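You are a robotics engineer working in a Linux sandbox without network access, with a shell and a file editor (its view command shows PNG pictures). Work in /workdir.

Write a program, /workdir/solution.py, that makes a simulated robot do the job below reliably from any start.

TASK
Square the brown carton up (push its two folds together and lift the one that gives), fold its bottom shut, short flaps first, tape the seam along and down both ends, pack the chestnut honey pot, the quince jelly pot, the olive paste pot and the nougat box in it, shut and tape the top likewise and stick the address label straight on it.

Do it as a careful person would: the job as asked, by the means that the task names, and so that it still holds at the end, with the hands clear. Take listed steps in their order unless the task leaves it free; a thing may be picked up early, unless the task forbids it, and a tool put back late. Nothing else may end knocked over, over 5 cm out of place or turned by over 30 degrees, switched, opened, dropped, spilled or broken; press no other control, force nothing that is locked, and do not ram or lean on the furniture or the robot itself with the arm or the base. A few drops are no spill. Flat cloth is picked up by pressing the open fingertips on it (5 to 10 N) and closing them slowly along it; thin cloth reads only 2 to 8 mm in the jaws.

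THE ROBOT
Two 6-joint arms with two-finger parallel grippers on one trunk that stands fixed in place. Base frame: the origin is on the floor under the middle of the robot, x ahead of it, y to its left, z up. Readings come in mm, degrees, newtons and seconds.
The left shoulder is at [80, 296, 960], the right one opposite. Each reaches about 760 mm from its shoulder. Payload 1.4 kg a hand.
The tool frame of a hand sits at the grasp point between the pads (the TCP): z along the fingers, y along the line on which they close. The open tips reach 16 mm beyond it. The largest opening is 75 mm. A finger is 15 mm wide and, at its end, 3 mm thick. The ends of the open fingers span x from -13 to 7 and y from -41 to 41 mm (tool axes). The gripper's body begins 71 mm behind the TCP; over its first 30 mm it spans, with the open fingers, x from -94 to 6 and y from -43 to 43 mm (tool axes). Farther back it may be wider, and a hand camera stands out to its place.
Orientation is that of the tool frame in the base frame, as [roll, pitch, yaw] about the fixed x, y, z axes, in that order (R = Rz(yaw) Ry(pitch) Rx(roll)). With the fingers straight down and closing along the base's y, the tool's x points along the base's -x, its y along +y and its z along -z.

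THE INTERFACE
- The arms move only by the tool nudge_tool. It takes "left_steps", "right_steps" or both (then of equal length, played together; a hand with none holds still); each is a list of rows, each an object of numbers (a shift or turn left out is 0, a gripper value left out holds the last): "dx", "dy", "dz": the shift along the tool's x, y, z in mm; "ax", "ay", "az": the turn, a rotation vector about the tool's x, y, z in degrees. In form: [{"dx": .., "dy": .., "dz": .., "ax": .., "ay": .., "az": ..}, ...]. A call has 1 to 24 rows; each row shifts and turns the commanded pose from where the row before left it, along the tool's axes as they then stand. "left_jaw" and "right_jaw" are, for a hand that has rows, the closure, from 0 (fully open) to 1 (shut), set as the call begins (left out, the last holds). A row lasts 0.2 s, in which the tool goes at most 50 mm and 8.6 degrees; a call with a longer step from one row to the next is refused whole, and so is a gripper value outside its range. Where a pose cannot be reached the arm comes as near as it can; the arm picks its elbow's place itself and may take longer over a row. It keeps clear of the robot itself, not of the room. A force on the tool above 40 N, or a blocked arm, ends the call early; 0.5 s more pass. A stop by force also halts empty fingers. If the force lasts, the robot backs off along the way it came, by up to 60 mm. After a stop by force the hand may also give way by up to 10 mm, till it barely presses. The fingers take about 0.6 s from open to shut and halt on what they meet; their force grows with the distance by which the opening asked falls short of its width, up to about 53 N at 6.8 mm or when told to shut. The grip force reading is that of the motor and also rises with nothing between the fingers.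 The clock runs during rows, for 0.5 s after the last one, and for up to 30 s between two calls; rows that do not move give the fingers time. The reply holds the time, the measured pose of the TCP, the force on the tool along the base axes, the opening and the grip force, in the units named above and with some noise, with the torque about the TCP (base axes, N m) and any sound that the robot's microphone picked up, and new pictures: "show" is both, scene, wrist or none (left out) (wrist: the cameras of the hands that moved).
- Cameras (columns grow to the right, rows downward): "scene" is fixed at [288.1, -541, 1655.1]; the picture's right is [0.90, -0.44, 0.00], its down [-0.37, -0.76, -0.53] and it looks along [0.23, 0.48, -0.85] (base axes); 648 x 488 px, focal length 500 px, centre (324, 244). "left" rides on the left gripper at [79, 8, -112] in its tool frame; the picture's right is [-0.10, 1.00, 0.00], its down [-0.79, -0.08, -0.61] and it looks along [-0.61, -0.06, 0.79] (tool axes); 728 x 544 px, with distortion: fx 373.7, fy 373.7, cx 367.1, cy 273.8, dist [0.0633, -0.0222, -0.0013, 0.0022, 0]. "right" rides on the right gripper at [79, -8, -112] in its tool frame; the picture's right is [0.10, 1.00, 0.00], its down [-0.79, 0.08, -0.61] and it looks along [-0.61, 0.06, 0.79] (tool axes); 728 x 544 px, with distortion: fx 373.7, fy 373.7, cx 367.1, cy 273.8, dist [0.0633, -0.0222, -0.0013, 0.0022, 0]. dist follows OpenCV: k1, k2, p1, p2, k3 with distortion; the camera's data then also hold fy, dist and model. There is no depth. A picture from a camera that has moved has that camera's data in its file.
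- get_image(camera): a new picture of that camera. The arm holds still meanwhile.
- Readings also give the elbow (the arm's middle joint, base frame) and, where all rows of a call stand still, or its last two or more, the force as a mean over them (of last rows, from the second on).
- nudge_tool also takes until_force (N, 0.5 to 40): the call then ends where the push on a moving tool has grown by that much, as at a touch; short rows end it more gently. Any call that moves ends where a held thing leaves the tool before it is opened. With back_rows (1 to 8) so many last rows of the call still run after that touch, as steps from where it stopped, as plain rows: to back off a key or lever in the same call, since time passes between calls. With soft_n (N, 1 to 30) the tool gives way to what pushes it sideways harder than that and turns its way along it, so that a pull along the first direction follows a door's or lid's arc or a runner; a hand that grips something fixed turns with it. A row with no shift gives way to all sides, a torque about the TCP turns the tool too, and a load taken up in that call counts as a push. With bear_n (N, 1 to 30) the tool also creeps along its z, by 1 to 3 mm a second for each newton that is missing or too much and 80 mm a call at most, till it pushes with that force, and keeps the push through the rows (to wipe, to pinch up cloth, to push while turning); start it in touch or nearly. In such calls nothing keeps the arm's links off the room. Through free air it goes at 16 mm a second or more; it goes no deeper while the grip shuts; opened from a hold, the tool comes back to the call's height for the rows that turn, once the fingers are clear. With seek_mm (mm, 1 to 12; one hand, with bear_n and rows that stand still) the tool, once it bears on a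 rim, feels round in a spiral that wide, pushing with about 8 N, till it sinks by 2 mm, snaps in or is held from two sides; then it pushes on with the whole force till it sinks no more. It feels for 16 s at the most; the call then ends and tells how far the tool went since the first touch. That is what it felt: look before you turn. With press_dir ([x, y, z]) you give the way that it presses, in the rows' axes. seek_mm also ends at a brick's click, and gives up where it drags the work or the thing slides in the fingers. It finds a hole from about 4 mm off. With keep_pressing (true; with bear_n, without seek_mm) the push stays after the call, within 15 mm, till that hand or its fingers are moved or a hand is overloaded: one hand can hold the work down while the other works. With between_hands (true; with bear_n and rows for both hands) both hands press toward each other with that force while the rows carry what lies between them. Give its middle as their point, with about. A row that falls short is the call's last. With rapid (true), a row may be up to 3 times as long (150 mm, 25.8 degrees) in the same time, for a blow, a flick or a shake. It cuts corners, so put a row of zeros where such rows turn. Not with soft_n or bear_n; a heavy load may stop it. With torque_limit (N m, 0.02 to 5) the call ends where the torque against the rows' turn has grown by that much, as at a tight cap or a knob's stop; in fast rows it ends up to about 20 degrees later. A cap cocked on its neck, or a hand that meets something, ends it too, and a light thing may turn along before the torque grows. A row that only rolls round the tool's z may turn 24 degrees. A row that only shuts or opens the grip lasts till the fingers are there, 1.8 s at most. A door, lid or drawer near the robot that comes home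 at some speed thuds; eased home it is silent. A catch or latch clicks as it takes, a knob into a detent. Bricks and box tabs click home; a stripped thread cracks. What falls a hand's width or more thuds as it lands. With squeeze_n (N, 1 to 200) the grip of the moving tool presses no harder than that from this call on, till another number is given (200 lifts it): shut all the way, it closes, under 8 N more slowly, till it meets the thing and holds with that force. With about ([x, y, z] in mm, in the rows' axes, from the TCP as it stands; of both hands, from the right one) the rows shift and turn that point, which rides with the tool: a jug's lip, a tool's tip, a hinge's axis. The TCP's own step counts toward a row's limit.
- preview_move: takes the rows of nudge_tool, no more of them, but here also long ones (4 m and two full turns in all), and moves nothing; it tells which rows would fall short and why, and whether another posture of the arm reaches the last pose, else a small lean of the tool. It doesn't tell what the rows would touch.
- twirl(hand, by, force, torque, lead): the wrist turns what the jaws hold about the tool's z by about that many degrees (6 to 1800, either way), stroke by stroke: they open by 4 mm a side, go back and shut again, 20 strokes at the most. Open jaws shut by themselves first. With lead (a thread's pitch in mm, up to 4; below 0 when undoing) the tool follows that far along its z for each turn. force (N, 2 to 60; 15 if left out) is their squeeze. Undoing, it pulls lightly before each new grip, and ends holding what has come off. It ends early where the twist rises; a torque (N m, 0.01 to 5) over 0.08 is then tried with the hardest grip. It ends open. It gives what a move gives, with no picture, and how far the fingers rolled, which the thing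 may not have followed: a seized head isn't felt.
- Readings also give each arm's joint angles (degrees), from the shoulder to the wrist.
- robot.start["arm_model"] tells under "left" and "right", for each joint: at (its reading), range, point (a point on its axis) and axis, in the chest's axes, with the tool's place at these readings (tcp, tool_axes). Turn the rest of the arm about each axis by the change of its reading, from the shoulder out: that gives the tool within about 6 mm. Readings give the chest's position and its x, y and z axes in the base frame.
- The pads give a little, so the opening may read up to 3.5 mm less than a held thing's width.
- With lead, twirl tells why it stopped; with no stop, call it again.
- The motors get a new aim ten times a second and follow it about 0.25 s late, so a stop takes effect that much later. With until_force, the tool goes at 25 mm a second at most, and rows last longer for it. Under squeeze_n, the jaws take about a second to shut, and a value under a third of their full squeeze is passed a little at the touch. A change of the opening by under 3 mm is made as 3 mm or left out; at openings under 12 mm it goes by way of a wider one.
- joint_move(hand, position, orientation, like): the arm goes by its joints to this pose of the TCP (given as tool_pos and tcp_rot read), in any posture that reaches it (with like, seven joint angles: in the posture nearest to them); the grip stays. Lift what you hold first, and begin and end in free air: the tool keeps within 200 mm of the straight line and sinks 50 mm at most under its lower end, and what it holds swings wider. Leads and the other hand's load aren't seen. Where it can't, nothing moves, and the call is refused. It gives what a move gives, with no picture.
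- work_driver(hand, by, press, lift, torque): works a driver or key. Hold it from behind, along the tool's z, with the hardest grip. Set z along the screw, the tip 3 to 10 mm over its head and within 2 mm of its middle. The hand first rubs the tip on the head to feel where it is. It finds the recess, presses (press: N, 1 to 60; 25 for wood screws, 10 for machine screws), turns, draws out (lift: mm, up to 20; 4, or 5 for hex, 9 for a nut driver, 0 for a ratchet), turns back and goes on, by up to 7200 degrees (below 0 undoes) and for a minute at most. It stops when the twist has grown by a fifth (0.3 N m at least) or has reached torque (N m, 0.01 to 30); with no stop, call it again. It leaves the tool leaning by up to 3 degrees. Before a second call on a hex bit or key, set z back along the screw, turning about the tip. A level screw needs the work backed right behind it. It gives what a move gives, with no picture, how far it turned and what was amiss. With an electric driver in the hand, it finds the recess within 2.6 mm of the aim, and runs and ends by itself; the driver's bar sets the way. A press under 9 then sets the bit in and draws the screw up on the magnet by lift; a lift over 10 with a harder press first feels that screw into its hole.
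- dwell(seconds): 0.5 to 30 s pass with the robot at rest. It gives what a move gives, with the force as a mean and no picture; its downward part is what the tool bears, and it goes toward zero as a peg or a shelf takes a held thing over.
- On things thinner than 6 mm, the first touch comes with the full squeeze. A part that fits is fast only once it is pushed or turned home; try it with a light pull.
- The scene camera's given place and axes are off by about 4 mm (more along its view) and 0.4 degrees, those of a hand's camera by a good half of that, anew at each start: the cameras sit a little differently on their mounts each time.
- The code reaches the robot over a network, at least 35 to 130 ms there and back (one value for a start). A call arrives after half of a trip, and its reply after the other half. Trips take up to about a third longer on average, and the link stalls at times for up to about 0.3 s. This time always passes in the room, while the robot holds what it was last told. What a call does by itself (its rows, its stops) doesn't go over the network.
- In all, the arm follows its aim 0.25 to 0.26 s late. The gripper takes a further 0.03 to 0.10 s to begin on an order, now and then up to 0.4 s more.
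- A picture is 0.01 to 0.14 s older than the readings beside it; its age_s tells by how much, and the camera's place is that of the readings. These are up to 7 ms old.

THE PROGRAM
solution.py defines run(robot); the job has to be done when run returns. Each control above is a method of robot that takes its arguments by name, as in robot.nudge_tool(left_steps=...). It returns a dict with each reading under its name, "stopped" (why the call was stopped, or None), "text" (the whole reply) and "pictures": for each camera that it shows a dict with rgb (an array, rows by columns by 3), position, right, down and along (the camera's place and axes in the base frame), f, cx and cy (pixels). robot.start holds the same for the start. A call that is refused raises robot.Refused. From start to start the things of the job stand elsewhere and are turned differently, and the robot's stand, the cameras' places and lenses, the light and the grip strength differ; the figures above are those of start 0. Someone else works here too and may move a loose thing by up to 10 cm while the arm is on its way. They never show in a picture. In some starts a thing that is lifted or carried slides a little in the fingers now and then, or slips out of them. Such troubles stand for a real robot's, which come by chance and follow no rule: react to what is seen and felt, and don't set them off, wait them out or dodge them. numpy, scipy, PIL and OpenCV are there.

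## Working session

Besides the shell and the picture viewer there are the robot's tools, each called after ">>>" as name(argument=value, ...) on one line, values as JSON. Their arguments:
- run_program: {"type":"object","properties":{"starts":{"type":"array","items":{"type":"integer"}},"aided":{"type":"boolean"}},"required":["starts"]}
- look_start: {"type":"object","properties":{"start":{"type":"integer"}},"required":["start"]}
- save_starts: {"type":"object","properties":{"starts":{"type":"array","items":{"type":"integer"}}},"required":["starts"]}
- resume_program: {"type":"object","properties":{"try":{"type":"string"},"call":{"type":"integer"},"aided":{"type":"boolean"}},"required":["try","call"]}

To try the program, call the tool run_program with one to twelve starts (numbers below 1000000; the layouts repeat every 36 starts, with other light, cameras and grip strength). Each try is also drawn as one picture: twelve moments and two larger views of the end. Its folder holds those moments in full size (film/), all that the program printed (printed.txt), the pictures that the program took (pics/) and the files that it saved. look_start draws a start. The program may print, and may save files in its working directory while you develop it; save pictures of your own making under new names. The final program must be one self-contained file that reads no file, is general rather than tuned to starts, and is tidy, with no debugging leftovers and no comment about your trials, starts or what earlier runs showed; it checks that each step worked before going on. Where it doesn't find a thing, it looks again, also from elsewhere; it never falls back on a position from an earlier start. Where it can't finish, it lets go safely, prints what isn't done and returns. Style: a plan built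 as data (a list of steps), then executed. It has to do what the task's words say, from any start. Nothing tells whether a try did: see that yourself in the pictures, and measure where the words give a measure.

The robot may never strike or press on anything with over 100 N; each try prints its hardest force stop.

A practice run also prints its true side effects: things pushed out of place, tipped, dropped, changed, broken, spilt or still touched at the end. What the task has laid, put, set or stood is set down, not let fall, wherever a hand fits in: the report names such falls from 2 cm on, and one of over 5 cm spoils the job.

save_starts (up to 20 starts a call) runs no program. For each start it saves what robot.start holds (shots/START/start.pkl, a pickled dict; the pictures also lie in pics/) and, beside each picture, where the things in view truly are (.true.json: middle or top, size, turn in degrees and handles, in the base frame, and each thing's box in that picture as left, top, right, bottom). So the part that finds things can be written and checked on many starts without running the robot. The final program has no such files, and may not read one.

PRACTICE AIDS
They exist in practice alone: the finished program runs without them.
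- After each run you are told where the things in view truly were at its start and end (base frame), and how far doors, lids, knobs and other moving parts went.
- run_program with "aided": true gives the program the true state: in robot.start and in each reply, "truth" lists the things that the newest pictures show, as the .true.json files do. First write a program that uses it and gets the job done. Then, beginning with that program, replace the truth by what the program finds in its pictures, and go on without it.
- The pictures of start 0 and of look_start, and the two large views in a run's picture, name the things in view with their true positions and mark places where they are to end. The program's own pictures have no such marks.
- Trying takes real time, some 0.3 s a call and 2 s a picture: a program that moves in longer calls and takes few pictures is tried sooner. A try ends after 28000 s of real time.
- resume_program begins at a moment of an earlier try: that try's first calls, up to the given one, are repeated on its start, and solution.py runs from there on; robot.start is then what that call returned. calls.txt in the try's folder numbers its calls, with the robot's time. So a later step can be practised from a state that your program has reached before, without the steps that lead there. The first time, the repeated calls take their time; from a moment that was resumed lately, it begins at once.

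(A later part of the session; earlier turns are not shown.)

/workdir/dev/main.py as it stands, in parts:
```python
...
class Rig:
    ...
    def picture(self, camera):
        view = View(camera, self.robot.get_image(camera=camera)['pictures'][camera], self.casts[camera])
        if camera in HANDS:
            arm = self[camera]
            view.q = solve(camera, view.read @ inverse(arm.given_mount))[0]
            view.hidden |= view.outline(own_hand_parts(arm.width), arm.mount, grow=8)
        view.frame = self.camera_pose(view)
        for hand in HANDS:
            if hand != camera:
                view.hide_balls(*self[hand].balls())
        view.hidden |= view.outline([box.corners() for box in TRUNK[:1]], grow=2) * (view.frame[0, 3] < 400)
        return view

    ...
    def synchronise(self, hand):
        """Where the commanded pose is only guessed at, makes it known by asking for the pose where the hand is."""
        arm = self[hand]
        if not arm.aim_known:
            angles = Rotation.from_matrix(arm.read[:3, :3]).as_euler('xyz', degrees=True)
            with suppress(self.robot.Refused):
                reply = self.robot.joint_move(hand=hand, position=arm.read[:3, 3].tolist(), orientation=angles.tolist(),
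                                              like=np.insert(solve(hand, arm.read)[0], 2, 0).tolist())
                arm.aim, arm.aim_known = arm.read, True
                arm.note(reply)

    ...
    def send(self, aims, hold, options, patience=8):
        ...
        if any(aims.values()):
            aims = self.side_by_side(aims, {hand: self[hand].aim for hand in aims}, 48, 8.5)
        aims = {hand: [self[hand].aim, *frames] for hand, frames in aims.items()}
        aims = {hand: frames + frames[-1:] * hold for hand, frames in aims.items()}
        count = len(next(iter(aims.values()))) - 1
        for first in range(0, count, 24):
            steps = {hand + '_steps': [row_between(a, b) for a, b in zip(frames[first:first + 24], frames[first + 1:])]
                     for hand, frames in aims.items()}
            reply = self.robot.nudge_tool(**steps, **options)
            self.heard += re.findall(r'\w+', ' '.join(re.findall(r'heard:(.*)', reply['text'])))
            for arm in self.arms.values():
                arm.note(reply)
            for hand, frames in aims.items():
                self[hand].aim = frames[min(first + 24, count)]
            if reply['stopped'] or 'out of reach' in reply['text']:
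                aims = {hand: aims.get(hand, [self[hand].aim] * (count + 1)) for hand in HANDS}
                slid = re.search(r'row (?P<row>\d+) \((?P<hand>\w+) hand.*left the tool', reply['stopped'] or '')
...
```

View /workdir/v/m.png

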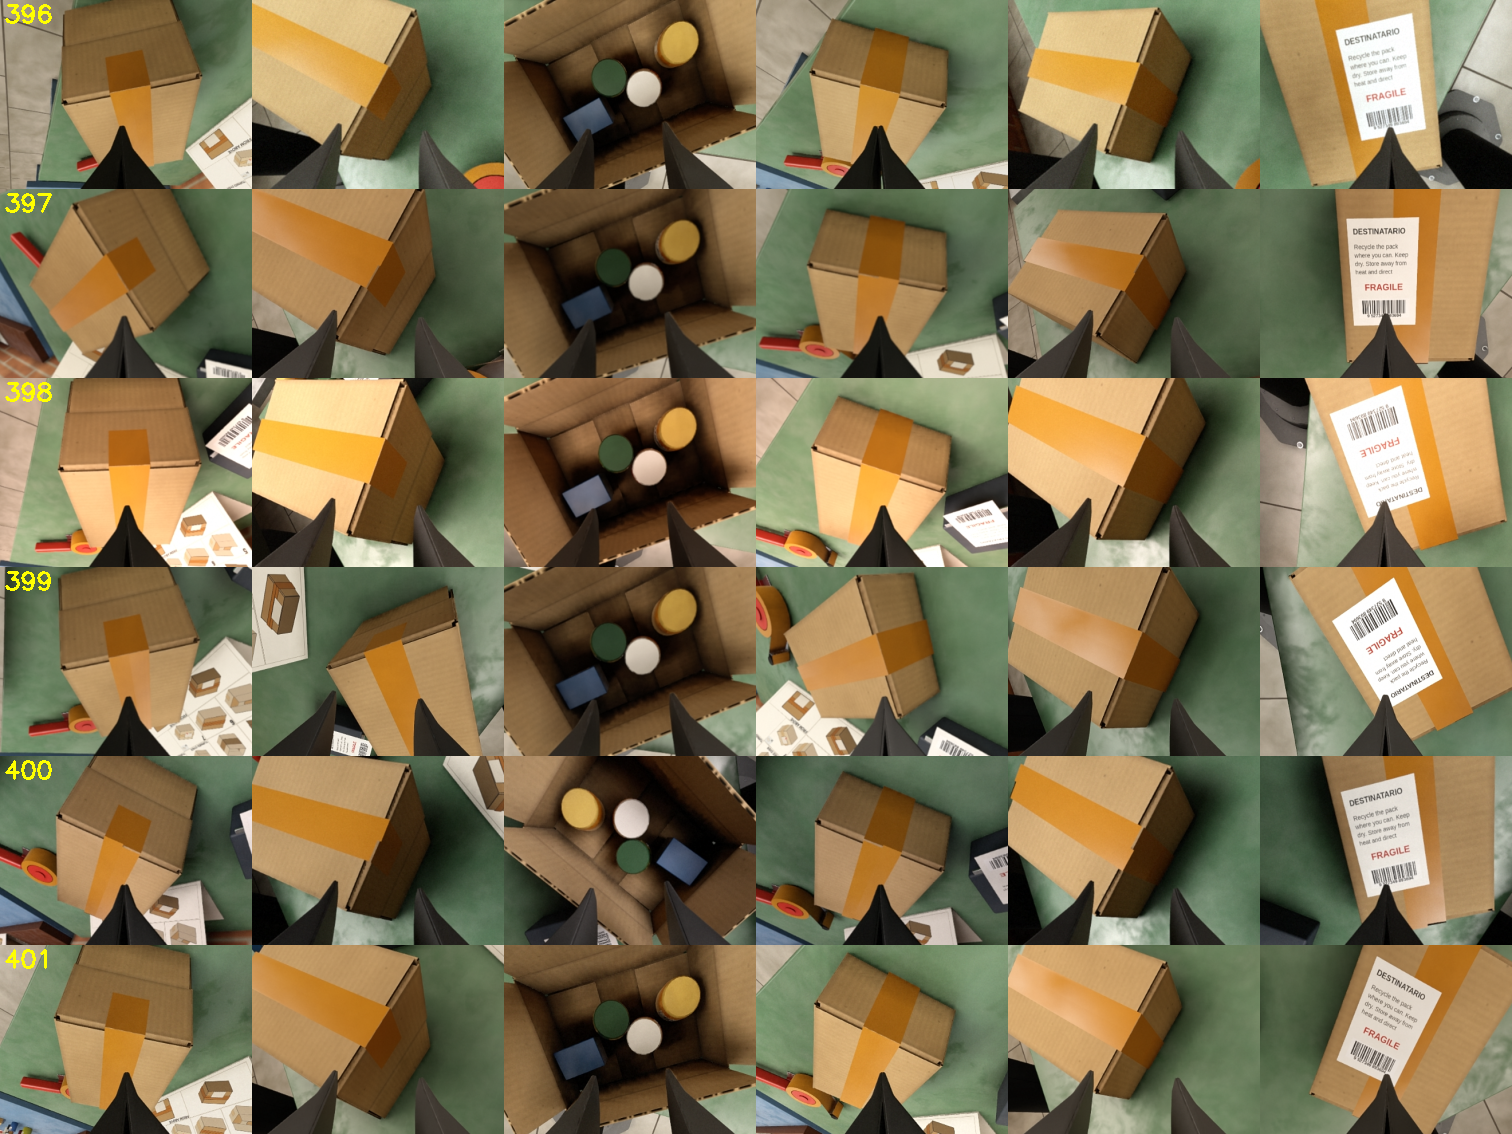

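>>> run_program(starts=[402,403,404,405,406,407])

```text
start 402: the program ran to its end; ended at 1754 s after 916 calls; force stops 0; side effects: none; picture: runs/120_start402/film.png
truly, at the start (base frame, mm): brown carton middle [414.0, -73.0, 722.0], turned -83.0 degrees; chestnut honey pot middle [348.0, 302.0, 753.0], turned -97.0 degrees; brown carton inside top [370.0, -78.0, 803.0], turned -83.0 degrees; quince jelly pot middle [247.0, 133.0, 753.0], turned 16.0 degrees; olive paste pot middle [396.0, 142.0, 753.0], turned 68.0 degrees; nougat box middle [561.0, 283.0, 755.0], turned -69.0 degrees; address label middle [515.0, 150.0, 795.0], turned -111.0 degrees; brown carton left bottom flap middle [324.0, -53.0, 728.0], turned to 0.0 degrees (shut 90.0, open 0.0); brown carton front bottom flap middle [323.0, -83.0, 722.0], turned to 0.0 degrees (shut 90.0, open 0.0); brown carton left wall middle [411.0, -43.0, 728.0], turned to 2.0 degrees (shut 90.0, open 0.0); brown carton back bottom flap middle [342.0, -242.0, 731.0], turned to 0.0 degrees (shut 90.0, open 0.0); brown carton back wall middle [433.0, -231.0, 731.0], turned to 178.0 degrees (shut 90.0, open 0.0); label feeder middle [540.0, 141.0, 757.0], turned -111.0 degrees; brown carton left top flap middle [497.0, -32.0, 728.0], turned to 0.0 degrees (shut 90.0, open 0.0); brown carton right bottom flap middle [349.0, -271.0, 725.0], turned to -0.0 degrees (shut 90.0, open 0.0); brown carton front top flap middle [505.0, -62.0, 722.0], turned to 0.0 degrees (shut 90.0, open 0.0)
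truly, at the end (base frame, mm): brown carton middle [331.0, -167.0, 772.0], turned 122.0 degrees; address label middle [373.0, -137.0, 825.0], turned -145.0 degrees; red tape gun middle [405.0, -450.0, 749.0], turned 0.0 degrees; brown carton front top flap middle [366.0, -145.0, 823.0], turned to 90.2 degrees (shut 90.0, open 0.0); brown carton left top flap middle [436.0, -182.0, 819.0], turned to 90.0 degrees (shut 90.0, open 0.0); brown carton left wall middle [459.0, -216.0, 772.0], turned to 87.7 degrees (shut 90.0, open 0.0); brown carton back top flap middle [432.0, -97.0, 823.0], turned to 90.1 degrees (shut 90.0, open 0.0); brown carton front bottom flap middle [366.0, -145.0, 722.0], turned to 90.0 degrees (shut 90.0, open 0.0); brown carton right top flap middle [363.0, -60.0, 819.0], turned to 90.0 degrees (shut 90.0, open 0.0); brown carton right wall middle [340.0, -26.0, 772.0], turned to 87.7 degrees (shut 90.0, open 0.0)
truly, parts that move: brown carton left bottom flap turns from 90 (shut) to 0 (open) degrees: 0 at the start, -0.4 to 100.4 on the way, 89.7 at the end; brown carton front bottom flap turns from 90 (shut) to 0 (open) degrees: 0 at the start, -0.8 to 90.3 on the way, 90 at the end; brown carton left wall turns from 90 (shut) to 0 (open) degrees: 2 at the start, 2 to 132.4 on the way, 87.7 at the end; brown carton back bottom flap turns from 90 (shut) to 0 (open) degrees: 0 at the start, -58.5 to 90.3 on the way, 90 at the end; brown carton back wall turns from 90 (shut) to 0 (open) degrees: 178 at the start, 47.6 to 178 on the way, 92.3 at the end; brown carton left top flap turns from 90 (shut) to 0 (open) degrees: 0 at the start, -28.4 to 99.3 on the way, 90 at the end; brown carton right bottom flap turns from 90 (shut) to 0 (open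) degrees: -0 at the start, -16 to 100.4 on the way, 89.7 at the end; brown carton front top flap turns from 90 (shut) to 0 (open) degrees: 0 at the start, -0.1 to 90.3 on the way, 90.2 at the end
The carton is packed, taped and labelled.

start 403: the program ran to its end; ended at 2012 s after 1088 calls; force stops 0; side effects: none; picture: runs/120_start403/film.png
truly, at the start (base frame, mm): brown carton middle [444.0, -202.0, 722.0], turned -74.0 degrees; chestnut honey pot middle [536.0, 222.0, 753.0], turned 125.0 degrees; brown carton inside top [401.0, -214.0, 803.0], turned -74.0 degrees; quince jelly pot middle [382.0, 85.0, 753.0], turned -60.0 degrees; olive paste pot middle [435.0, -12.0, 753.0], turned -128.0 degrees; nougat box middle [482.0, 79.0, 755.0], turned 159.0 degrees; address label middle [598.0, 43.0, 795.0], turned -90.0 degrees; brown carton left bottom flap middle [351.0, -197.0, 728.0], turned to 0.0 degrees (shut 90.0, open 0.0); brown carton front bottom flap middle [356.0, -227.0, 722.0], turned to 0.0 degrees (shut 90.0, open 0.0); brown carton left wall middle [435.0, -173.0, 728.0], turned to 2.0 degrees (shut 90.0, open 0.0); brown carton left top flap middle [519.0, -149.0, 728.0], turned to 0.0 degrees (shut 90.0, open 0.0); brown carton back bottom flap middle [400.0, -381.0, 731.0], turned to 0.0 degrees (shut 90.0, open 0.0); brown carton front top flap middle [532.0, -177.0, 722.0], turned to 0.0 degrees (shut 90.0, open 0.0); brown carton back wall middle [488.0, -356.0, 731.0], turned to 178.0 degrees (shut 90.0, open 0.0); brown carton right bottom flap middle [412.0, -409.0, 725.0], turned to -0.0 degrees (shut 90.0, open 0.0); brown carton back top flap middle [576.0, -331.0, 731.0], turned to 0.0 degrees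 (shut 90.0, open 0.0)
truly, at the end (base frame, mm): brown carton middle [339.0, -216.0, 772.0], turned 120.0 degrees; address label middle [432.0, -156.0, 825.0], turned -148.0 degrees; brown carton front top flap middle [374.0, -196.0, 823.0], turned to 90.1 degrees (shut 90.0, open 0.0); brown carton left top flap middle [442.0, -235.0, 819.0], turned to 90.0 degrees (shut 90.0, open 0.0); brown carton left wall middle [464.0, -270.0, 772.0], turned to 87.7 degrees (shut 90.0, open 0.0); brown carton back top flap middle [442.0, -150.0, 823.0], turned to 90.3 degrees (shut 90.0, open 0.0); brown carton front bottom flap middle [374.0, -196.0, 722.0], turned to 90.0 degrees (shut 90.0, open 0.0); red tape gun middle [500.0, -530.0, 749.0], turned 12.0 degrees; brown carton back wall middle [477.0, -130.0, 772.0], turned to 92.3 degrees (shut 90.0, open 0.0)
truly, parts that move: brown carton left bottom flap turns from 90 (shut) to 0 (open) degrees: 0 at the start, -1.2 to 99.4 on the way, 89.7 at the end; brown carton front bottom flap turns from 90 (shut) to 0 (open) degrees: 0 at the start, -0.7 to 90.3 on the way, 90 at the end; brown carton left wall turns from 90 (shut) to 0 (open) degrees: 2 at the start, 2 to 132.3 on the way, 87.7 at the end; brown carton left top flap turns from 90 (shut) to 0 (open) degrees: 0 at the start, -27.6 to 98.2 on the way, 90 at the end; brown carton back bottom flap turns from 90 (shut) to 0 (open) degrees: 0 at the start, -42.9 to 90.3 on the way, 90 at the end; brown carton front top flap turns from 90 (shut) to 0 (open) degrees: 0 at the start, 0 to 90.3 on the way, 90.1 at the end; brown carton back wall turns from 90 (shut) to 0 (open) degrees: 178 at the start, 47.7 to 178 on the way, 92.3 at the end; brown carton right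 bottom flap turns from 90 (shut) to 0 (open) degrees: -0 at the start, -1.8 to 98.8 on the way, 89.7 at the end
The carton is packed, taped and labelled.

start 404: the program ran to its end; ended at 1143 s after 665 calls; force stops 0; side effects: pk quince was dropped, not set down; quince jelly pot was let fall 9 cm into its place; picture: runs/120_start404/film.png
truly, at the start (base frame, mm): brown carton middle [449.0, -51.0, 722.0], turned -77.0 degrees; chestnut honey pot middle [427.0, 157.0, 753.0], turned -100.0 degrees; brown carton inside top [406.0, -61.0, 803.0], turned -77.0 degrees; quince jelly pot middle [400.0, 242.0, 753.0], turned -33.0 degrees; olive paste pot middle [342.0, 353.0, 753.0], turned 53.0 degrees; nougat box middle [469.0, 353.0, 755.0], turned 147.0 degrees; address label middle [590.0, 212.0, 795.0], turned -89.0 degrees; brown carton left bottom flap middle [358.0, -41.0, 728.0], turned to 0.0 degrees (shut 90.0, open 0.0); brown carton front bottom flap middle [360.0, -71.0, 722.0], turned to 0.0 degrees (shut 90.0, open 0.0); brown carton left wall middle [443.0, -21.0, 728.0], turned to 2.0 degrees (shut 90.0, open 0.0); brown carton back bottom flap middle [396.0, -227.0, 731.0], turned to 0.0 degrees (shut 90.0, open 0.0); brown carton right bottom flap middle [407.0, -255.0, 725.0], turned to -0.0 degrees (shut 90.0, open 0.0); brown carton left top flap middle [528.0, -2.0, 728.0], turned to 0.0 degrees (shut 90.0, open 0.0); label feeder middle [616.0, 212.0, 757.0], turned -89.0 degrees; brown carton back wall middle [485.0, -206.0, 731.0], turned to 178.0 degrees (shut 90.0, open 0.0); brown carton front top flap middle [539.0, -30.0, 722.0], turned to 0.0 degrees (shut 90.0, open 0.0)
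truly, at the end (base frame, mm): brown carton middle [314.0, -108.0, 772.0], turned 122.0 degrees; quince jelly pot middle [435.0, 224.0, 746.0], turned 78.0 degrees; olive paste pot middle [342.0, 353.0, 753.0], turned 53.0 degrees; nougat box middle [469.0, 353.0, 755.0], turned 147.0 degrees; address label middle [590.0, 212.0, 795.0], turned -89.0 degrees; red tape gun middle [402.0, -453.0, 749.0], turned 36.0 degrees; brown carton front top flap middle [314.0, -108.0, 864.0], turned to 1.0 degrees (shut 90.0, open 0.0); brown carton left top flap middle [450.0, -173.0, 857.0], turned to -21.9 degrees (shut 90.0, open 0.0); brown carton right top flap middle [316.0, 43.0, 857.0], turned to -22.2 degrees (shut 90.0, open 0.0); brown carton left wall middle [442.0, -160.0, 772.0], turned to 89.8 degrees (shut 90.0, open 0.0); brown carton right wall middle [325.0, 31.0, 772.0], turned to 89.8 degrees (shut 90.0, open 0.0); brown carton left bottom flap middle [420.0, -125.0, 725.0], turned to 89.7 degrees (shut 90.0, open 0.0)
truly, parts that move: brown carton left bottom flap turns from 90 (shut) to 0 (open) degrees: 0 at the start, -0.6 to 98.5 on the way, 89.7 at the end; brown carton front bottom flap turns from 90 (shut) to 0 (open) degrees: 0 at the start, -1.7 to 90.3 on the way, 90 at the end; brown carton left wall turns from 90 (shut) to 0 (open) degrees: 2 at the start, 2 to 133 on the way, 89.8 at the end; brown carton back bottom flap turns from 90 (shut) to 0 (open) degrees: 0 at the start, -61 to 90.3 on the way, 90 at the end; brown carton right bottom flap turns from 90 (shut) to 0 (open) degrees: -0 at the start, -15.1 to 98.2 on the way, 89.7 at the end; brown carton left top flap turns from 90 (shut) to 0 (open) degrees: 0 at the start, -28.2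 to 0.4 on the way, -21.9 at the end; brown carton back wall turns from 90 (shut) to 0 (open) degrees: 178 at the start, 47 to 178 on the way, 90.2 at the end; brown carton front top flap turns from 90 (shut) to 0 (open) degrees: 0 at the start, -0.3 to 2.5 on the way, 1 at the end
Stopped: the quince jelly pot is not in the fingers. Not done: pack the quince jelly pot; pack the olive paste pot; pack the nougat box; see that all goods are in; raise the short top flaps; lean a short top flap in; fold the short top flaps down; fold the long top flaps over them; tape its top; stick the label on; see that the label is on; lay the gun back; take the hands clear

start 405: the program ran to its end; ended at 1809 s after 955 calls; force stops 0; side effects: none; picture: runs/120_start405/film.png
truly, at the start (base frame, mm): brown carton middle [485.0, -195.0, 722.0], turned -83.0 degrees; chestnut honey pot middle [324.0, 11.0, 753.0], turned 106.0 degrees; brown carton inside top [441.0, -201.0, 803.0], turned -83.0 degrees; quince jelly pot middle [305.0, 96.0, 753.0], turned 115.0 degrees; olive paste pot middle [445.0, 73.0, 753.0], turned 173.0 degrees; nougat box middle [329.0, 194.0, 755.0], turned 40.0 degrees; address label middle [621.0, -12.0, 795.0], turned -72.0 degrees; brown carton left bottom flap middle [395.0, -177.0, 728.0], turned to 0.0 degrees (shut 90.0, open 0.0); brown carton front bottom flap middle [395.0, -207.0, 722.0], turned to 0.0 degrees (shut 90.0, open 0.0); brown carton left wall middle [481.0, -166.0, 728.0], turned to 2.0 degrees (shut 90.0, open 0.0); brown carton back bottom flap middle [416.0, -366.0, 731.0], turned to 0.0 degrees (shut 90.0, open 0.0); brown carton left top flap middle [568.0, -154.0, 728.0], turned to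 0.0 degrees (shut 90.0, open 0.0); brown carton right bottom flap middle [423.0, -395.0, 725.0], turned to -0.0 degrees (shut 90.0, open 0.0); brown carton back wall middle [506.0, -354.0, 731.0], turned to 178.0 degrees (shut 90.0, open 0.0); brown carton front top flap middle [576.0, -184.0, 722.0], turned to 0.0 degrees (shut 90.0, open 0.0); brown carton back top flap middle [597.0, -342.0, 731.0], turned to 0.0 degrees (shut 90.0, open 0.0)
truly, at the end (base frame, mm): brown carton middle [351.0, -163.0, 772.0], turned 120.0 degrees; address label middle [631.0, -10.0, 813.0], turned -72.0 degrees; brown carton front top flap middle [386.0, -143.0, 823.0], turned to 90.2 degrees (shut 90.0, open 0.0); brown carton left top flap middle [454.0, -183.0, 819.0], turned to 90.0 degrees (shut 90.0, open 0.0); brown carton left wall middle [476.0, -217.0, 772.0], turned to 87.8 degrees (shut 90.0, open 0.0); red tape gun middle [475.0, -522.0, 749.0], turned 36.0 degrees; brown carton back top flap middle [455.0, -97.0, 823.0], turned to 90.3 degrees (shut 90.0, open 0.0); brown carton front bottom flap middle [386.0, -143.0, 722.0], turned to 90.0 degrees (shut 90.0, open 0.0); brown carton right top flap middle [387.0, -57.0, 819.0], turned to 90.0 degrees (shut 90.0, open 0.0)
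truly, parts that move: brown carton left bottom flap turns from 90 (shut) to 0 (open) degrees: 0 at the start, -0.6 to 98.7 on the way, 89.7 at the end; brown carton front bottom flap turns from 90 (shut) to 0 (open) degrees: 0 at the start, -1.6 to 90.3 on the way, 90 at the end; brown carton left wall turns from 90 (shut) to 0 (open) degrees: 2 at the start, 2 to 133.3 on the way, 87.8 at the end; brown carton back bottom flap turns from 90 (shut) to 0 (open) degrees: 0 at the start, -45.2 to 90.3 on the way, 90 at the end; brown carton left top flap turns from 90 (shut) to 0 (open) degrees: 0 at the start, -28.2 to 97.2 on the way, 90 at the end; brown carton right bottom flap turns from 90 (shut) to 0 (open) degrees: -0 at the start, -3.2 to 98.6 on the way, 89.7 at the end; brown carton back wall turns from 90 (shut) to 0 (open) degrees: 178 at the start, 46.7 to 178 on the way, 92.2 at the end; brown carton front top flap turns from 90 (shut) to 0 (open) degrees: 0 at the start, -0.2 to 90.3 on the way, 90.2 at the end
Stopped: the label is not to be seen. Not done: stick the label on; see that the label is on; lay the gun back; take the hands clear

start 406: the program ran to its end; ended at 1666 s after 896 calls; force stops 0; side effects: none; picture: runs/120_start406/film.png
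truly, at the start (base frame, mm): brown carton middle [374.0, -22.0, 722.0], turned -91.0 degrees; chestnut honey pot middle [293.0, 144.0, 753.0], turned 111.0 degrees; brown carton inside top [329.0, -22.0, 803.0], turned -91.0 degrees; quince jelly pot middle [207.0, 88.0, 753.0], turned -74.0 degrees; olive paste pot middle [396.0, 371.0, 753.0], turned -18.0 degrees; nougat box middle [235.0, 240.0, 755.0], turned -56.0 degrees; address label middle [481.0, 178.0, 795.0], turned -78.0 degrees; brown carton front bottom flap middle [283.0, -21.0, 722.0], turned to 0.0 degrees (shut 90.0, open 0.0); brown carton left bottom flap middle [287.0, 9.0, 728.0], turned to 0.0 degrees (shut 90.0, open 0.0); brown carton left wall middle [375.0, 8.0, 728.0], turned to 2.0 degrees (shut 90.0, open 0.0); brown carton back bottom flap middle [280.0, -181.0, 731.0], turned to 0.0 degrees (shut 90.0, open 0.0); brown carton back wall middle [371.0, -182.0, 731.0], turned to 178.0 degrees (shut 90.0, open 0.0); brown carton right bottom flap middle [283.0, -211.0, 725.0], turned to -0.0 degrees (shut 90.0, open 0.0); brown carton right wall middle [370.0, -213.0, 725.0], turned to 2.0 degrees (shut 90.0, open 0.0); brown carton front top flap middle [465.0, -24.0, 722.0], turned to 0.0 degrees (shut 90.0, open 0.0); brown carton left top flap middle [462.0, 6.0, 728.0], turned to 0.0 degrees (shut 90.0, open 0.0)
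truly, at the end (base frame, mm): brown carton middle [342.0, -173.0, 772.0], turned 123.0 degrees; address label middle [440.0, -109.0, 825.0], turned -146.0 degrees; red tape gun middle [390.0, -420.0, 749.0], turned 5.0 degrees; brown carton front top flap middle [376.0, -151.0, 823.0], turned to 90.1 degrees (shut 90.0, open 0.0); brown carton left top flap middle [449.0, -187.0, 819.0], turned to 90.0 degrees (shut 90.0, open 0.0); brown carton left wall middle [472.0, -221.0, 772.0], turned to 89.6 degrees (shut 90.0, open 0.0); brown carton back top flap middle [445.0, -105.0, 823.0], turned to 90.3 degrees (shut 90.0, open 0.0); brown carton right top flap middle [371.0, -68.0, 819.0], turned to 90.0 degrees (shut 90.0, open 0.0); brown carton front bottom flap middle [376.0, -151.0, 722.0], turned to 90.0 degrees (shut 90.0, open 0.0); label feeder middle [507.0, 186.0, 757.0], turned -78.0 degrees
truly, parts that move: brown carton front bottom flap turns from 90 (shut) to 0 (open) degrees: 0 at the start, -2.6 to 90.3 on the way, 90 at the end; brown carton left bottom flap turns from 90 (shut) to 0 (open) degrees: 0 at the start, -0.8 to 98.6 on the way, 89.7 at the end; brown carton left wall turns from 90 (shut) to 0 (open) degrees: 2 at the start, 2 to 131.8 on the way, 89.6 at the end; brown carton back bottom flap turns from 90 (shut) to 0 (open) degrees: 0 at the start, -46.6 to 90.3 on the way, 90 at the end; brown carton back wall turns from 90 (shut) to 0 (open) degrees: 178 at the start, 48.2 to 178 on the way, 90.4 at the end; brown carton right bottom flap turns from 90 (shut) to 0 (open) degrees: -0 at the start, -2.6 to 99.1 on the way, 89.7 at the end; brown carton right wall turns from 90 (shut) to 0 (open) degrees: 2 at the start, 2 to 131.8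 on the way, 89.6 at the end; brown carton front top flap turns from 90 (shut) to 0 (open) degrees: 0 at the start, -0.4 to 90.3 on the way, 90.1 at the end
The carton is packed, taped and labelled.

start 407: the program ran to its end; ended at 1733 s after 935 calls; force stops 0; side effects: none; picture: runs/120_start407/film.png
truly, at the start (base frame, mm): brown carton middle [326.0, -43.0, 722.0], turned -71.0 degrees; chestnut honey pot middle [355.0, 233.0, 753.0], turned -57.0 degrees; brown carton inside top [283.0, -57.0, 803.0], turned -71.0 degrees; quince jelly pot middle [348.0, 328.0, 753.0], turned -77.0 degrees; olive paste pot middle [438.0, 159.0, 753.0], turned -2.0 degrees; nougat box middle [271.0, 182.0, 755.0], turned 91.0 degrees; address label middle [562.0, 127.0, 795.0], turned -75.0 degrees; brown carton left bottom flap middle [233.0, -43.0, 728.0], turned to 0.0 degrees (shut 90.0, open 0.0); brown carton left wall middle [316.0, -14.0, 728.0], turned to 2.0 degrees (shut 90.0, open 0.0); brown carton front bottom flap middle [239.0, -73.0, 722.0], turned to 0.0 degrees (shut 90.0, open 0.0); brown carton left top flap middle [398.0, 14.0, 728.0], turned to 0.0 degrees (shut 90.0, open 0.0); brown carton front top flap middle [412.0, -13.0, 722.0], turned to 0.0 degrees (shut 90.0, open 0.0); brown carton back bottom flap middle [291.0, -224.0, 731.0], turned to 0.0 degrees (shut 90.0, open 0.0); brown carton back wall middle [378.0, -194.0, 731.0], turned to 178.0 degrees (shut 90.0, open 0.0); brown carton right bottom flap middle [305.0, -251.0, 725.0], turned to -0.0 degrees (shut 90.0, open 0.0); brown carton right wall middle [388.0, -223.0, 725.0], turned to 2.0 degrees (shut 90.0, open 0.0)
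truly, at the end (base frame, mm): brown carton middle [370.0, -162.0, 772.0], turned 123.0 degrees; address label middle [463.0, -96.0, 825.0], turned -145.0 degrees; red tape gun middle [418.0, -412.0, 749.0], turned 28.0 degrees; brown carton front top flap middle [405.0, -140.0, 823.0], turned to 90.2 degrees (shut 90.0, open 0.0); brown carton left top flap middle [476.0, -176.0, 819.0], turned to 90.0 degrees (shut 90.0, open 0.0); brown carton left wall middle [499.0, -210.0, 772.0], turned to 88.6 degrees (shut 90.0, open 0.0); brown carton front bottom flap middle [405.0, -140.0, 722.0], turned to 90.0 degrees (shut 90.0, open 0.0); brown carton right top flap middle [400.0, -56.0, 819.0], turned to 90.0 degrees (shut 90.0, open 0.0); brown carton back top flap middle [472.0, -92.0, 823.0], turned to 90.3 degrees (shut 90.0, open 0.0)
truly, parts that move: brown carton left bottom flap turns from 90 (shut) to 0 (open) degrees: 0 at the start, -0.3 to 98.7 on the way, 89.7 at the end; brown carton left wall turns from 90 (shut) to 0 (open) degrees: 2 at the start, 2 to 133.4 on the way, 88.6 at the end; brown carton front bottom flap turns from 90 (shut) to 0 (open) degrees: 0 at the start, -1.5 to 90.3 on the way, 90 at the end; brown carton left top flap turns from 90 (shut) to 0 (open) degrees: 0 at the start, -27.8 to 98.4 on the way, 90 at the end; brown carton front top flap turns from 90 (shut) to 0 (open) degrees: 0 at the start, -0.5 to 90.3 on the way, 90.2 at the end; brown carton back bottom flap turns from 90 (shut) to 0 (open) degrees: 0 at the start, -60.7 to 90.3 on the way, 90 at the end; brown carton back wall turns from 90 (shut) to 0 (open) degrees: 178 at the start, 46.6 to 178 on the way, 91.4 at the end; brown carton right bottom flap turns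 from 90 (shut) to 0 (open) degrees: -0 at the start, -26.1 to 99.4 on the way, 89.7 at the end
The carton is packed, taped and labelled.
```

```bash
cd /workdir; cat /tmp/m.py; ls runs/120_start404; ls runs/120_start404/pics/*.png | sed 's/.*\///; s/.png//' | sort -n | tail -52 | tr '\n' ' '; echo; echo; ls runs/120_start405/pics/*.png | sed 's/.*\///; s/.png//' | sort -n | tail -62 | tr '\n' ' '; echo; sed -n '545,610p' runs/120_start404/calls.txt | sed 's/nudge_tool/n/; s/joint_move/j/; s/get_image/I/' | tr '\n' ';'
```

```text
import sys,cv2,numpy as np,glob
# m.py out run:pic[:x0,y0,x1,y1] ...
ims=[]
for a in sys.argv[1:]:
    r,p,*c=a.split(':'); im=cv2.imread(glob.glob(f'/workdir/runs/{r}/pics/{p}*.png')[0] if '/' not in p else f'/workdir/runs/{r}/{p}')
    if c: x0,y0,x1,y1=map(int,c[0].split(',')); im=im[y0:y1,x0:x1]
    ims.append(cv2.resize(im,(560,420),interpolation=cv2.INTER_CUBIC))
n=2 if len(ims) in(2,4) else min(3,len(ims)); ims+=[ims[0]*0]*(-len(ims)%n)
cv2.imwrite('/workdir/v/m.png',np.vstack([np.hstack(ims[i:i+n]) for i in range(0,len(ims),n)]))
calls.txt
film
film.png
pics
printed.txt
solution.py
404_scene 406_right 416_scene 418_right 420_right 428_right 438_right 510_scene 512_right 514_right 516_left 519_right 539_scene 541_right 562_scene 564_right 586_scene 588_right 591_left 592_scene 610_left 611_scene 627_scene 629_left 631_right 634_scene 636_left 638_left 639_scene 641_left 642_scene 644_left 646_left 647_scene 658_scene 660_left 662_right 665_scene 667_left 669_left 670_scene 672_left 673_scene 684_scene 686_left 688_right 691_scene 693_left 695_left 696_scene 698_left 699_scene 

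742_scene 744_left 768_scene 770_right 771_scene 773_right 775_right 782_right 791_scene 793_left 795_right 798_scene 800_right 802_right 810_right 819_right 891_scene 893_right 895_left 898_right 902_left 904_left 906_left 910_scene 912_left 914_right 919_left 921_left 923_left 925_left 927_right 929_right 931_left 933_left 935_right 937_right 941_scene 943_left 945_right 950_left 952_left 954_left 956_left 958_right 960_right 962_left 964_left 966_right 968_right 972_scene 974_left 976_right 981_left 983_left 985_left 987_left 989_right 991_right 993_left 995_left 997_right 999_right 
545 972.3 s n;546 974.0 s n;547 979.5 s n;548 980.5 s n;549 981.6 s n;550 984.4 s n;551 985.9 s n;552 987.3 s n;553 988.4 s n;554 990.0 s n;555 994.0 s n;556 998.8 s n;557 998.9 s I;558 999.0 s I;559 1000.3 s n;560 1001.4 s n;561 1002.6 s n;562 1003.9 s n;563 1005.1 s n;564 1008.0 s n;565 1009.8 s n;566 1012.5 s n;567 1013.2 s j;568 1014.0 s j;569 1014.7 s n;570 1016.3 s n;571 1017.5 s n;572 1019.8 s n;573 1020.6 s n;574 1020.6 s I;575 1023.8 s n;576 1023.9 s I;577 1026.7 s n;578 1026.8 s I;579 1030.2 s n;580 1032.5 s n;581 1032.6 s I;582 1035.8 s n;583 1035.8 s I;584 1039.0 s n;585 1039.1 s I;586 1039.2 s I;587 1042.9 s n;588 1042.9 s I;589 1043.0 s I;590 1045.2 s n;591 1045.3 s I;592 1048.3 s n;593 1048.3 s I;594 1048.4 s I;595 1050.7 s n;596 1051.8 s n;597 1053.0 s n;598 1054.3 s n;599 1055.5 s n;600 1056.2 s n;601 1057.6 s n;602 1058.8 s n;603 1061.5 s n;604 1062.3 s n;605 1062.3 s I;606 1065.9 s n;607 1066.0 s I;608 1068.4 s n;609 1068.4 s I;610 1072.1 s n;
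```

```bash
cd /workdir; cat src/d_things.py; cat dev/runner.py; cat dev/stub.sh
```

```text
# ---------------------------------------------------------------- the tape gun

# Own axes: from the roller's middle, x from the handle to the roller, z up as it lies on the table.
ROLLER, GUN_HEIGHT = 12.0, 29.0
GUN_MIDDLE, HUB = pose((-141, 50, 0)), vec(-104.5, 59, 0)
GUN_OUTLINE = np.vstack([drum(*HUB[:2], 54, [0], 12), drum(0, 0, ROLLER, [0], 6), [(-294, 32, 0)]])
HANDLE = block((-294, -166), (22, 42), (-16, 16))
PLATE = np.array([(x, y, -27) for x, y in ((-181, 18), (-181, 75), (-75, 76), (4, 5), (-4, -4))])
# Tilts about its length at which a fallen gun comes to rest, and from which it tips a quarter turn back.
ON_EDGE, PLATE_UP = -90, -180
TIPS_AT = {ON_EDGE: (-50, -15), PLATE_UP: (-108, -95)}


def gun_shape(frame, handle=True):
    return {'tape': [place(frame, drum(*HUB[:2], 54, (-24, 24)))],
            'red': [place(frame, drum(*HUB[:2], 37, (24, 25)))] + [HANDLE.moved(frame).corners()] * handle}


def gun_boxes(frame):
    roll = [Box(frame @ pose(HUB, spin(2, yaw)), (104, 60, 58)) for yaw in (0, 60, 120)]
    return roll + [HANDLE.moved(frame), block((-100, 12), (-12, 28), (-29, 25), frame),
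                   block((-181, -100), (10, 75), (-29, -25), frame)]


def gun_balls(frame):
    balls = ([(x, y, z, 28) for x, y, z in drum(*HUB[:2], 28, [0], 6)] + [(x, 32, 0, 17) for x in range(-280, -160, 28)]
             + [(x, y, z, 14) for x, y in ((0, 0), (-22, 14), (-50, 12)) for z in (-14, 14)])
    return np.c_[place(frame, np.array(balls)[:, :3]), np.array(balls)[:, 3]]


def gun_grasp(lean, roll=180.0, along=-190.0, tilt=0.0):
    """The tool frame on the handle, in the axes of a gun that lies so tilted."""
    return pose(np.multiply.outer(along, X) + 32 * Y, spin(0, -tilt) @ spin(1, -lean) @ DOWN @ spin(2, roll))


GUN_HOLD = gun_grasp(15)
GUN_IN_HAND = inverse(GUN_HOLD)


def gun_between(a, b, shares):
    """The gun at shares of its way from a to b, as its middle goes straight."""
    return np.array([partway(a @ GUN_MIDDLE, b @ GUN_MIDDLE, share) for share in shares]) @ inverse(GUN_MIDDLE)


def gun_at(point, way, lean):
    """The gun with its roller at a point, set to roll along a level way, its handle leaning ahead from upright."""
    return pose(point, axes(np.cross(Z, way), -Z) @ spin(2, lean))


def gun_lying(tilt, nose=22):
    """The gun on the table with its roll over the origin. On its edge it has its nose up by so many degrees."""
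    height = TABLE + 54 * np.abs(sin(tilt)) + GUN_HEIGHT * np.abs(cos(tilt))
    hub = np.stack([0 * height, -33 * cos(tilt), height], -1)
    return pose(hub, spin(1, nose * sin(tilt)) @ spin(0, tilt)) @ pose(-HUB)


def tilt_of(gun):
    return wrap(90 * round(atan2(gun[2, 1], gun[2, 2]) / 90))


def gun_marks():
    def face(radius, level, middle=HUB[:2]):
        return np.c_[drum(*middle, radius, [level], 10), np.tile(np.sign(level) * Z, (10, 1))]
    rim = drum(0, 0, 54, (-16, 16), 10)
    roll = np.vstack([np.c_[HUB + rim, unit(rim * (1, 1, 0))], face(46, 24), face(46, -24)[1:5]])
    return [('tape', roll, 0.3), ('red', face(28, 25), 0.15), ('shaded white', face(22, -27, (-120, 44)), 0.15),
            ('red', [(x, 32, 0) for x in range(-285, -180, 14)], 0.4)]


def fit_gun(views, frames):
    """How well the gun fits the pictures near the best of these frames; and its own frame."""
    def shape(off):
        parts = gun_shape(nudged(hub, off) @ pose(-HUB))
        return {'gun': parts['tape'] + parts['red'][1:]} if tilt_of(hub) else parts
    best = frames[match(views, gun_marks(), frames).argmax()]
    frames = table_moves(place(best, HUB), 42, 6, range(-18, 19, 3))[0] @ best
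    score = match(views, gun_marks(), frames)
    hub = frames[score.argmax()] @ pose(HUB)
    fit = Fit(shape, np.zeros(6), (12, 12, 2, 4, 4, 4) if tilt_of(hub) else (12, 12, 0.01, 0.01, 0.01, 4), views, 16,
              {'gun': [place(hub, PLATE - HUB)]})
    print('   tilt', tilt_of(hub), score.max().round(2), round(fit.quality, 2))
    return fit.quality * score.max(), nudged(hub, fit.values) @ pose(-HUB)


def spot_gun(views):
    """How well the gun shows, whichever way up it lies on the table; and its frame."""
    spots = table_moves(0 * Z, 450, 8)[0] @ pose((450, -300, 0))
    points = place_all(spots, drum(0, 0, 15, (TABLE + 35, TABLE + 50), 4))
    spots = spots[np.argsort(-sum(view.sample('gun', points).mean(1) for view in views))[:300]]
    frames = (spots[:, None] @ pose(rotation=spin(2, np.arange(0.0, 360, 6)))).reshape(-1, 4, 4)
    fits = [fit_gun(views, frames @ gun_lying(*way_up)) for way_up in ([0], [ON_EDGE], [ON_EDGE, -47], [PLATE_UP])]
    return max(fits, key=lambda one: one[0])


# ---------------------------------------------------------------- the goods

HONEY, QUINCE, OLIVE, NOUGAT = GOODS = ('chestnut honey pot', 'quince jelly pot', 'olive paste pot', 'nougat box')
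TINTS = {HONEY: ('yellow', 'tape'), QUINCE: ('white', 'red'), OLIVE: ('table', 'olive'), NOUGAT: ('blue', 'blue')}
SLOTS = {HONEY: (-79, 16), QUINCE: (-32, -16), OLIVE: (15, 16), NOUGAT: (76, -21)}


def good_at(name, x, y, yaw=0.0, floor=TABLE):
    kind, size = (Box, (60, 40, 70)) if name == NOUGAT else (Drum, (52, 52, 66))
    return kind(flat_pose(x, y, yaw, floor + size[2] / 2), size)


def good_shape(name, frame):
    if name == NOUGAT:
        return {'blue': [Box(frame, (60, 40, 70)).corners()]}
    lid = place(frame, drum(0, 0, 24, (22, 33)))
    return {'other': [place(frame, drum(0, 0, 26, (-29, 17))), lid], TINTS[name][0]: [lid]}


def top_shows(name, views, frame):
    """How well the top of a good shows at about this frame in the carton: 1 at best."""
    colour = 'shaded white' if name == QUINCE else TINTS[name][0]
    return match(views, [(colour, drum(0, 0, 14, [33], 8), 1)], table_moves(frame[:3, 3], 25, 5)[0] @ frame).max()


def lid_rim(view, frame, reach=36):
    """Where near a frame a pot has to stand for an edge to show all round its lid; and the share that shows."""
    middles = (table_moves(frame[:3, 3], reach, 1.2)[0] @ frame)[:, None, :3, 3]
    rings = np.array([middles + drum(0, 0, radius, [33], 36) for radius in (22.3, 25.7)])
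    inner, outer = np.stack([view.at(view.colours[..., k], view.project(rings)) for k in range(3)], -1)
    share = (np.tanh(norm((inner - outer) * (12, 6, 6))) * view.sees(rings[1])).mean(1)
    return share.max(), *middles[share.argmax(), 0, :2]


def spot_good(name, views, about, reach, screens):
    """A good that stands within reach of a place; None if it does not show there."""
    (top, side), ring = TINTS[name], drum(0, 0, 22, (-22, 6), 12)
    frames = table_moves(about, reach, 6)[0] @ good_at(name, *about[:2]).frame
    frames = frames[np.all([apart(frames[:, None, :3, 3], corners) > 0 for corners in screens if corners[:, 2].min() < TABLE + 30]
                           + [frames[:, 0, 3] > 0], 0)]
    wall = np.c_[ring, unit(ring * (1, 1, 0))]
    score = match(views, [(top, drum(0, 0, 17, [33], 8), 0.35), (side, wall, 0.65)], frames)
    if score.max(initial=0) < 0.45:
        return None
    frame = frames[score.argmax()]
    if name == NOUGAT:
        frames = table_moves(frame[:3, 3], 15, 3, range(0, 180, 6))[0] @ frame
        inside = [(x, y, z) for x in (-25, 0, 25) for y in (-15, 15) for z in (-30, 35)]
        frame = frames[match(views, [('blue', inside, 1)], frames).argmax()]
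    fit = Fit(lambda v: good_shape(name, good_at(name, *v).frame), [*frame[:2, 3], yaw_of(frame[:3, 0])], (8, 8, 10),
              views, 16, {'other': screens}, gap=5)
    found = good_at(name, *fit.values)
    if top != 'table':
        return found
    share, *middle = max((lid_rim(view, found.frame) for view in views if view.camera in HANDS), default=[0])
    if share > 0.85:
        return good_at(name, *middle)
    return found if match(views, [(side, wall, 1)], found.frame[None])[0] > 0.43 else None


# ---------------------------------------------------------------- the table and the leaflet on it

def table_edge(views, outward, distances, along):
    """How far out in a direction the table shows."""
    points = np.outer(distances, outward)[:, None] + np.outer(along, np.abs(np.cross(outward, Z))) + TABLE * Z
    bare = sum(view.sample('table', points) for view in views) > 0.5 * sum(view.sees(points) * 1 for view in views)
    return distances[bare.mean(1) > 0.25].max(initial=distances[0])


def spot_leaflet(views, edge):
    """Blocks for the leaflet that stands like a tent behind the carton; None if it does not show."""
    middle = vec(edge + 450, -250, TABLE)
    frames = table_moves(middle, 250, 10, range(-24, 25, 3))[0] @ pose(middle)
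    marks = [('white', [(4, y, 10) for y in range(-195, 196, 65)], 0.5),
             ('table', [(-12, y, 0) for y in range(-195, 196, 130)] + [(10, -228, 0), (10, 228, 0)], 0.5)]
    score = match(views, marks, frames)
    frame = frames[score.argmax()]
    if score.max() > 0.65:
        return [block((-4, 120), (-218, 218), (0, 305), frame @ pose(rotation=spin(1, 18)))]
    return None


# ---------------------------------------------------------------- the label

# Own axes: from the middle of the edge that stands out of the feeder, x along the label, z up.
LABEL_HEIGHT = 75.0
LABEL = block((0, 115), (-38, 38), (-0.2, 0))
FEEDER = [block((33, 142), (-59, 59), (-LABEL_HEIGHT, -1)), block((24, 33), (-50, 50), (-6, -1))]


def label_shape(values):
    return {'white': [LABEL.moved(flat_pose(*values)).corners()]}


def spot_label(views):
    """The frame of the label on its feeder; None if it does not show."""
    middle = vec(560, 100, TABLE + LABEL_HEIGHT)
    frames = table_moves(middle, 330, 8, range(-56, 57, 8))[0] @ pose(middle - 70 * X)
    around = [(x, y, 0) for x in (50, 75, 100, 128) for y in (-49, 49)] + [(128, y, 0) for y in (-20, 20)]
    score = match(views, [('white', [(x, y, 0) for x in (8, 40, 75, 105) for y in (-30, 30)], 0.5), ('dark', around, 0.5)],
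                  frames)
    if score.max() < 0.6:
        return None
    guess = frames[score.argmax()]
    fit = Fit(label_shape, [*guess[:2, 3], yaw_of(guess[:3, 0]), middle[2]], (12, 12, 6, 2), views, 16, gap=7)
    return flat_pose(*fit.values) if fit.quality > 0.5 else None
from dv import *
import contextlib
def brief(job,tag,cams=('scene',)):
    rb=job.rig.robot; T={} if cams else dict(rb.fresh)
    for c in cams: job.rig.picture(c); T.update(rb.fresh)
    o=f'   [{tag}] #{rb.n}'
    for n,t in sorted(T.items(),key=lambda k:(k[0].split()[-2:],k[0])):
        c=[int(v) for v in t.get('centre',[])]
        if n=='brown carton': o+=f" C{c} y{t['yaw']:.0f} t{t['tilt']}"
        elif 'flap' in n or n.endswith('left wall'): o+=' '+''.join(w[0] for w in n.split()[2:]).replace('bf','B').replace('tf','T')+f"{t['now']:.0f}"
        elif c and 'carton' not in n:
            key=(c,round(t.get('yaw',0)),t.get('tilt',0)); was=SEEN.get(n); SEEN[n]=key
            if was is not None and (norm(np.subtract(c,was[0]))>3 or abs(key[2]-was[2])>3): o+=f" !{n[:12]}{c} y{key[1]} t{key[2]}"
    print(o.replace(', ',','))
SEEN={}; WATCH=[False]
def hook(job,tag,*a):
    if tag=='finger':
        h=a[0]; arm=job.rig[h]; F=flat_pose(*job.carton.spot); print('   ',h[0],'tip',place(inverse(F)@arm.tool,arm.point),'miss',a[1]@F[:3,:3],'F',arm.force@F[:3,:3])
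        if WATCH[0] and h==LEFT:
            brief(job,'w',('scene',LEFT,RIGHT)); WATCH[0]+=1
            if WATCH[0]>9: raise SystemError
    elif tag=='taped': pack_views(job,a[0],f'taped_{job.rig.robot.n}.pkl',frame=a[1])
    elif tag=='inhand':
        v=job.rig.picture(RIGHT); job.rig.picture('scene'); pack_views(job,[v],f'inhand_{job.rig.robot.n}.pkl',tool=job.rig[RIGHT].tool,G=job.gun_in_hand); brief(job,tag,())
    elif isinstance(tag,tuple):
        S=seam_of(job.carton); r=job.rig[RIGHT]; l=job.rig[LEFT]; I=lambda v:' '.join(str(int(round(x))) for x in v)
        print('  row',I(tag[:3]),'|',I(place(inverse(S)@r.tool,r.point)),'| F',I(r.force@S[:3,:3]),'| L',I(l.force@S[:3,:3]),f"| {job.rig.heard.count('rip')}{'s'*job.rig.heard.count('snap')}")
        if WATCH[0] and tag[0]<0:
            job.rig.picture(RIGHT); job.rig.picture('scene')
            if tag[1]>0: raise SystemError
    elif isinstance(tag,int):
        if WATCH[0]: brief(job,f'{tag} '+' '.join(str(o[:3].round()) for o in a[0].values()))
    elif isinstance(tag,str):
        if job.rig.robot.truth: brief(job,tag)
        if tag in('pinned','raised','held'):
            for h in HANDS: rep(job,h,'      ')
_fc=Job.find_carton
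def fc(job,*a,**k):
    was,things=job.carton,dict(job.rig.things)
    try: return _fc(job,*a,**k)
    except Trouble: sheet(job,job.views,'lost.png'); raise
    finally: cs(job,f'   #{job.rig.robot.n} v{len(job.views)}'); pack_views(job,job.views,f'fc_{job.rig.robot.n}.pkl',was=was,things=things,a=a,k={x:y for x,y in k.items() if x!='others'},got=job.carton)
Job.find_carton=fc
def go(robot,resume=None,until=None,plan=None):
    main.HOOK=hook; t=time.time(); plan=plan or PLAN; msg='done'
    with open('log.txt','w',buffering=1) as f, contextlib.redirect_stdout(f):
        if resume: job=restore(robot,resume[0],str(resume[1])); first=resume[1]+1; job.views=[]
        else: job=begin(robot); first=0
        for n,tr in job.rig.robot.truth.items():
            if 'centre' in tr: SEEN[n]=([int(v) for v in tr['centre']],round(tr.get('yaw',0)),tr.get('tilt',0))
        for k,(name,step,*a) in list(enumerate(plan))[first:until]:
            print(f'>> {k} {name} {time.time()-t:.0f}s')
            try: job.attempt(step,*a) if hasattr(job,'attempt') else step(job,*a)
            except Exception as e:
                msg=f'{k} {name}: {e!r} @'+'/'.join(f'{x.name}' for x in traceback.extract_tb(e.__traceback__)[1:]); print(msg)
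                if not isinstance(e,Trouble): traceback.print_exc(file=f)
                brief(job,'fail',('scene',LEFT,RIGHT)); break
            if k and job.rig.robot.truth: brief(job,'end')
            save(job,str(k))
    print(msg,f'{time.time()-t:.0f}s cpu{time.process_time():.0f}')
    return job
def auto(robot,*cands):
    import re
    def when(c): return float(re.search(rf'== {c[1]} call \d+ t([\d.]+)',open(f'/workdir/runs/{c[0]}/log.txt').read())[1])
    c=min(cands,key=lambda c:abs(when(c)-robot.start['t'])); print(c,when(c),robot.start['t'])
    return go(robot,resume=c[:2],until=c[2])
#!/bin/bash
cat > /workdir/solution.py <<F
import os; os.environ['OPENBLAS_NUM_THREADS']='1'
import sys; sys.path.insert(0,'/workdir/dev')
from runner import *
def run(robot): go(robot$1)
F
```

```bash
cd /workdir; sed -n '505,575p' runs/120_start404/calls.txt | sed 's/nudge_tool/n/; s/joint_move/j/; s/get_image/I/' | tr '\n' ';'; r=120_start404; python /tmp/m.py $r:610_left $r:611_scene $r:627_scene $r:636_left $r:638_left $r:646_left; cp v/m.png v/m404.png; r=120_start405; python /tmp/m.py $r:891_scene $r:902_left $r:904_left $r:906_left $r:910_scene $r:919_left
```

```text
505 903.8 s n;506 904.9 s n;507 906.5 s n;508 909.5 s n;509 909.6 s I;510 912.2 s n;511 912.2 s I;512 920.0 s n;513 921.2 s n;514 922.3 s n;515 923.5 s n;516 924.6 s n;517 927.4 s n;518 929.0 s n;519 930.2 s n;520 931.4 s n;521 932.5 s n;522 933.7 s n;523 936.4 s n;524 941.8 s n;525 945.4 s n;526 946.1 s n;527 946.9 s n;528 948.4 s n;529 949.6 s n;530 951.1 s n;531 952.3 s n;532 954.6 s n;533 954.7 s I;534 957.1 s n;535 957.1 s I;536 959.8 s n;537 963.3 s n;538 963.3 s I;539 963.4 s I;540 964.7 s n;541 965.9 s n;542 967.0 s n;543 968.4 s n;544 969.5 s n;545 972.3 s n;546 974.0 s n;547 979.5 s n;548 980.5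 s n;549 981.6 s n;550 984.4 s n;551 985.9 s n;552 987.3 s n;553 988.4 s n;554 990.0 s n;555 994.0 s n;556 998.8 s n;557 998.9 s I;558 999.0 s I;559 1000.3 s n;560 1001.4 s n;561 1002.6 s n;562 1003.9 s n;563 1005.1 s n;564 1008.0 s n;565 1009.8 s n;566 1012.5 s n;567 1013.2 s j;568 1014.0 s j;569 1014.7 s n;570 1016.3 s n;571 1017.5 s n;572 1019.8 s n;573 1020.6 s n;574 1020.6 s I;575 1023.8 s n;
```

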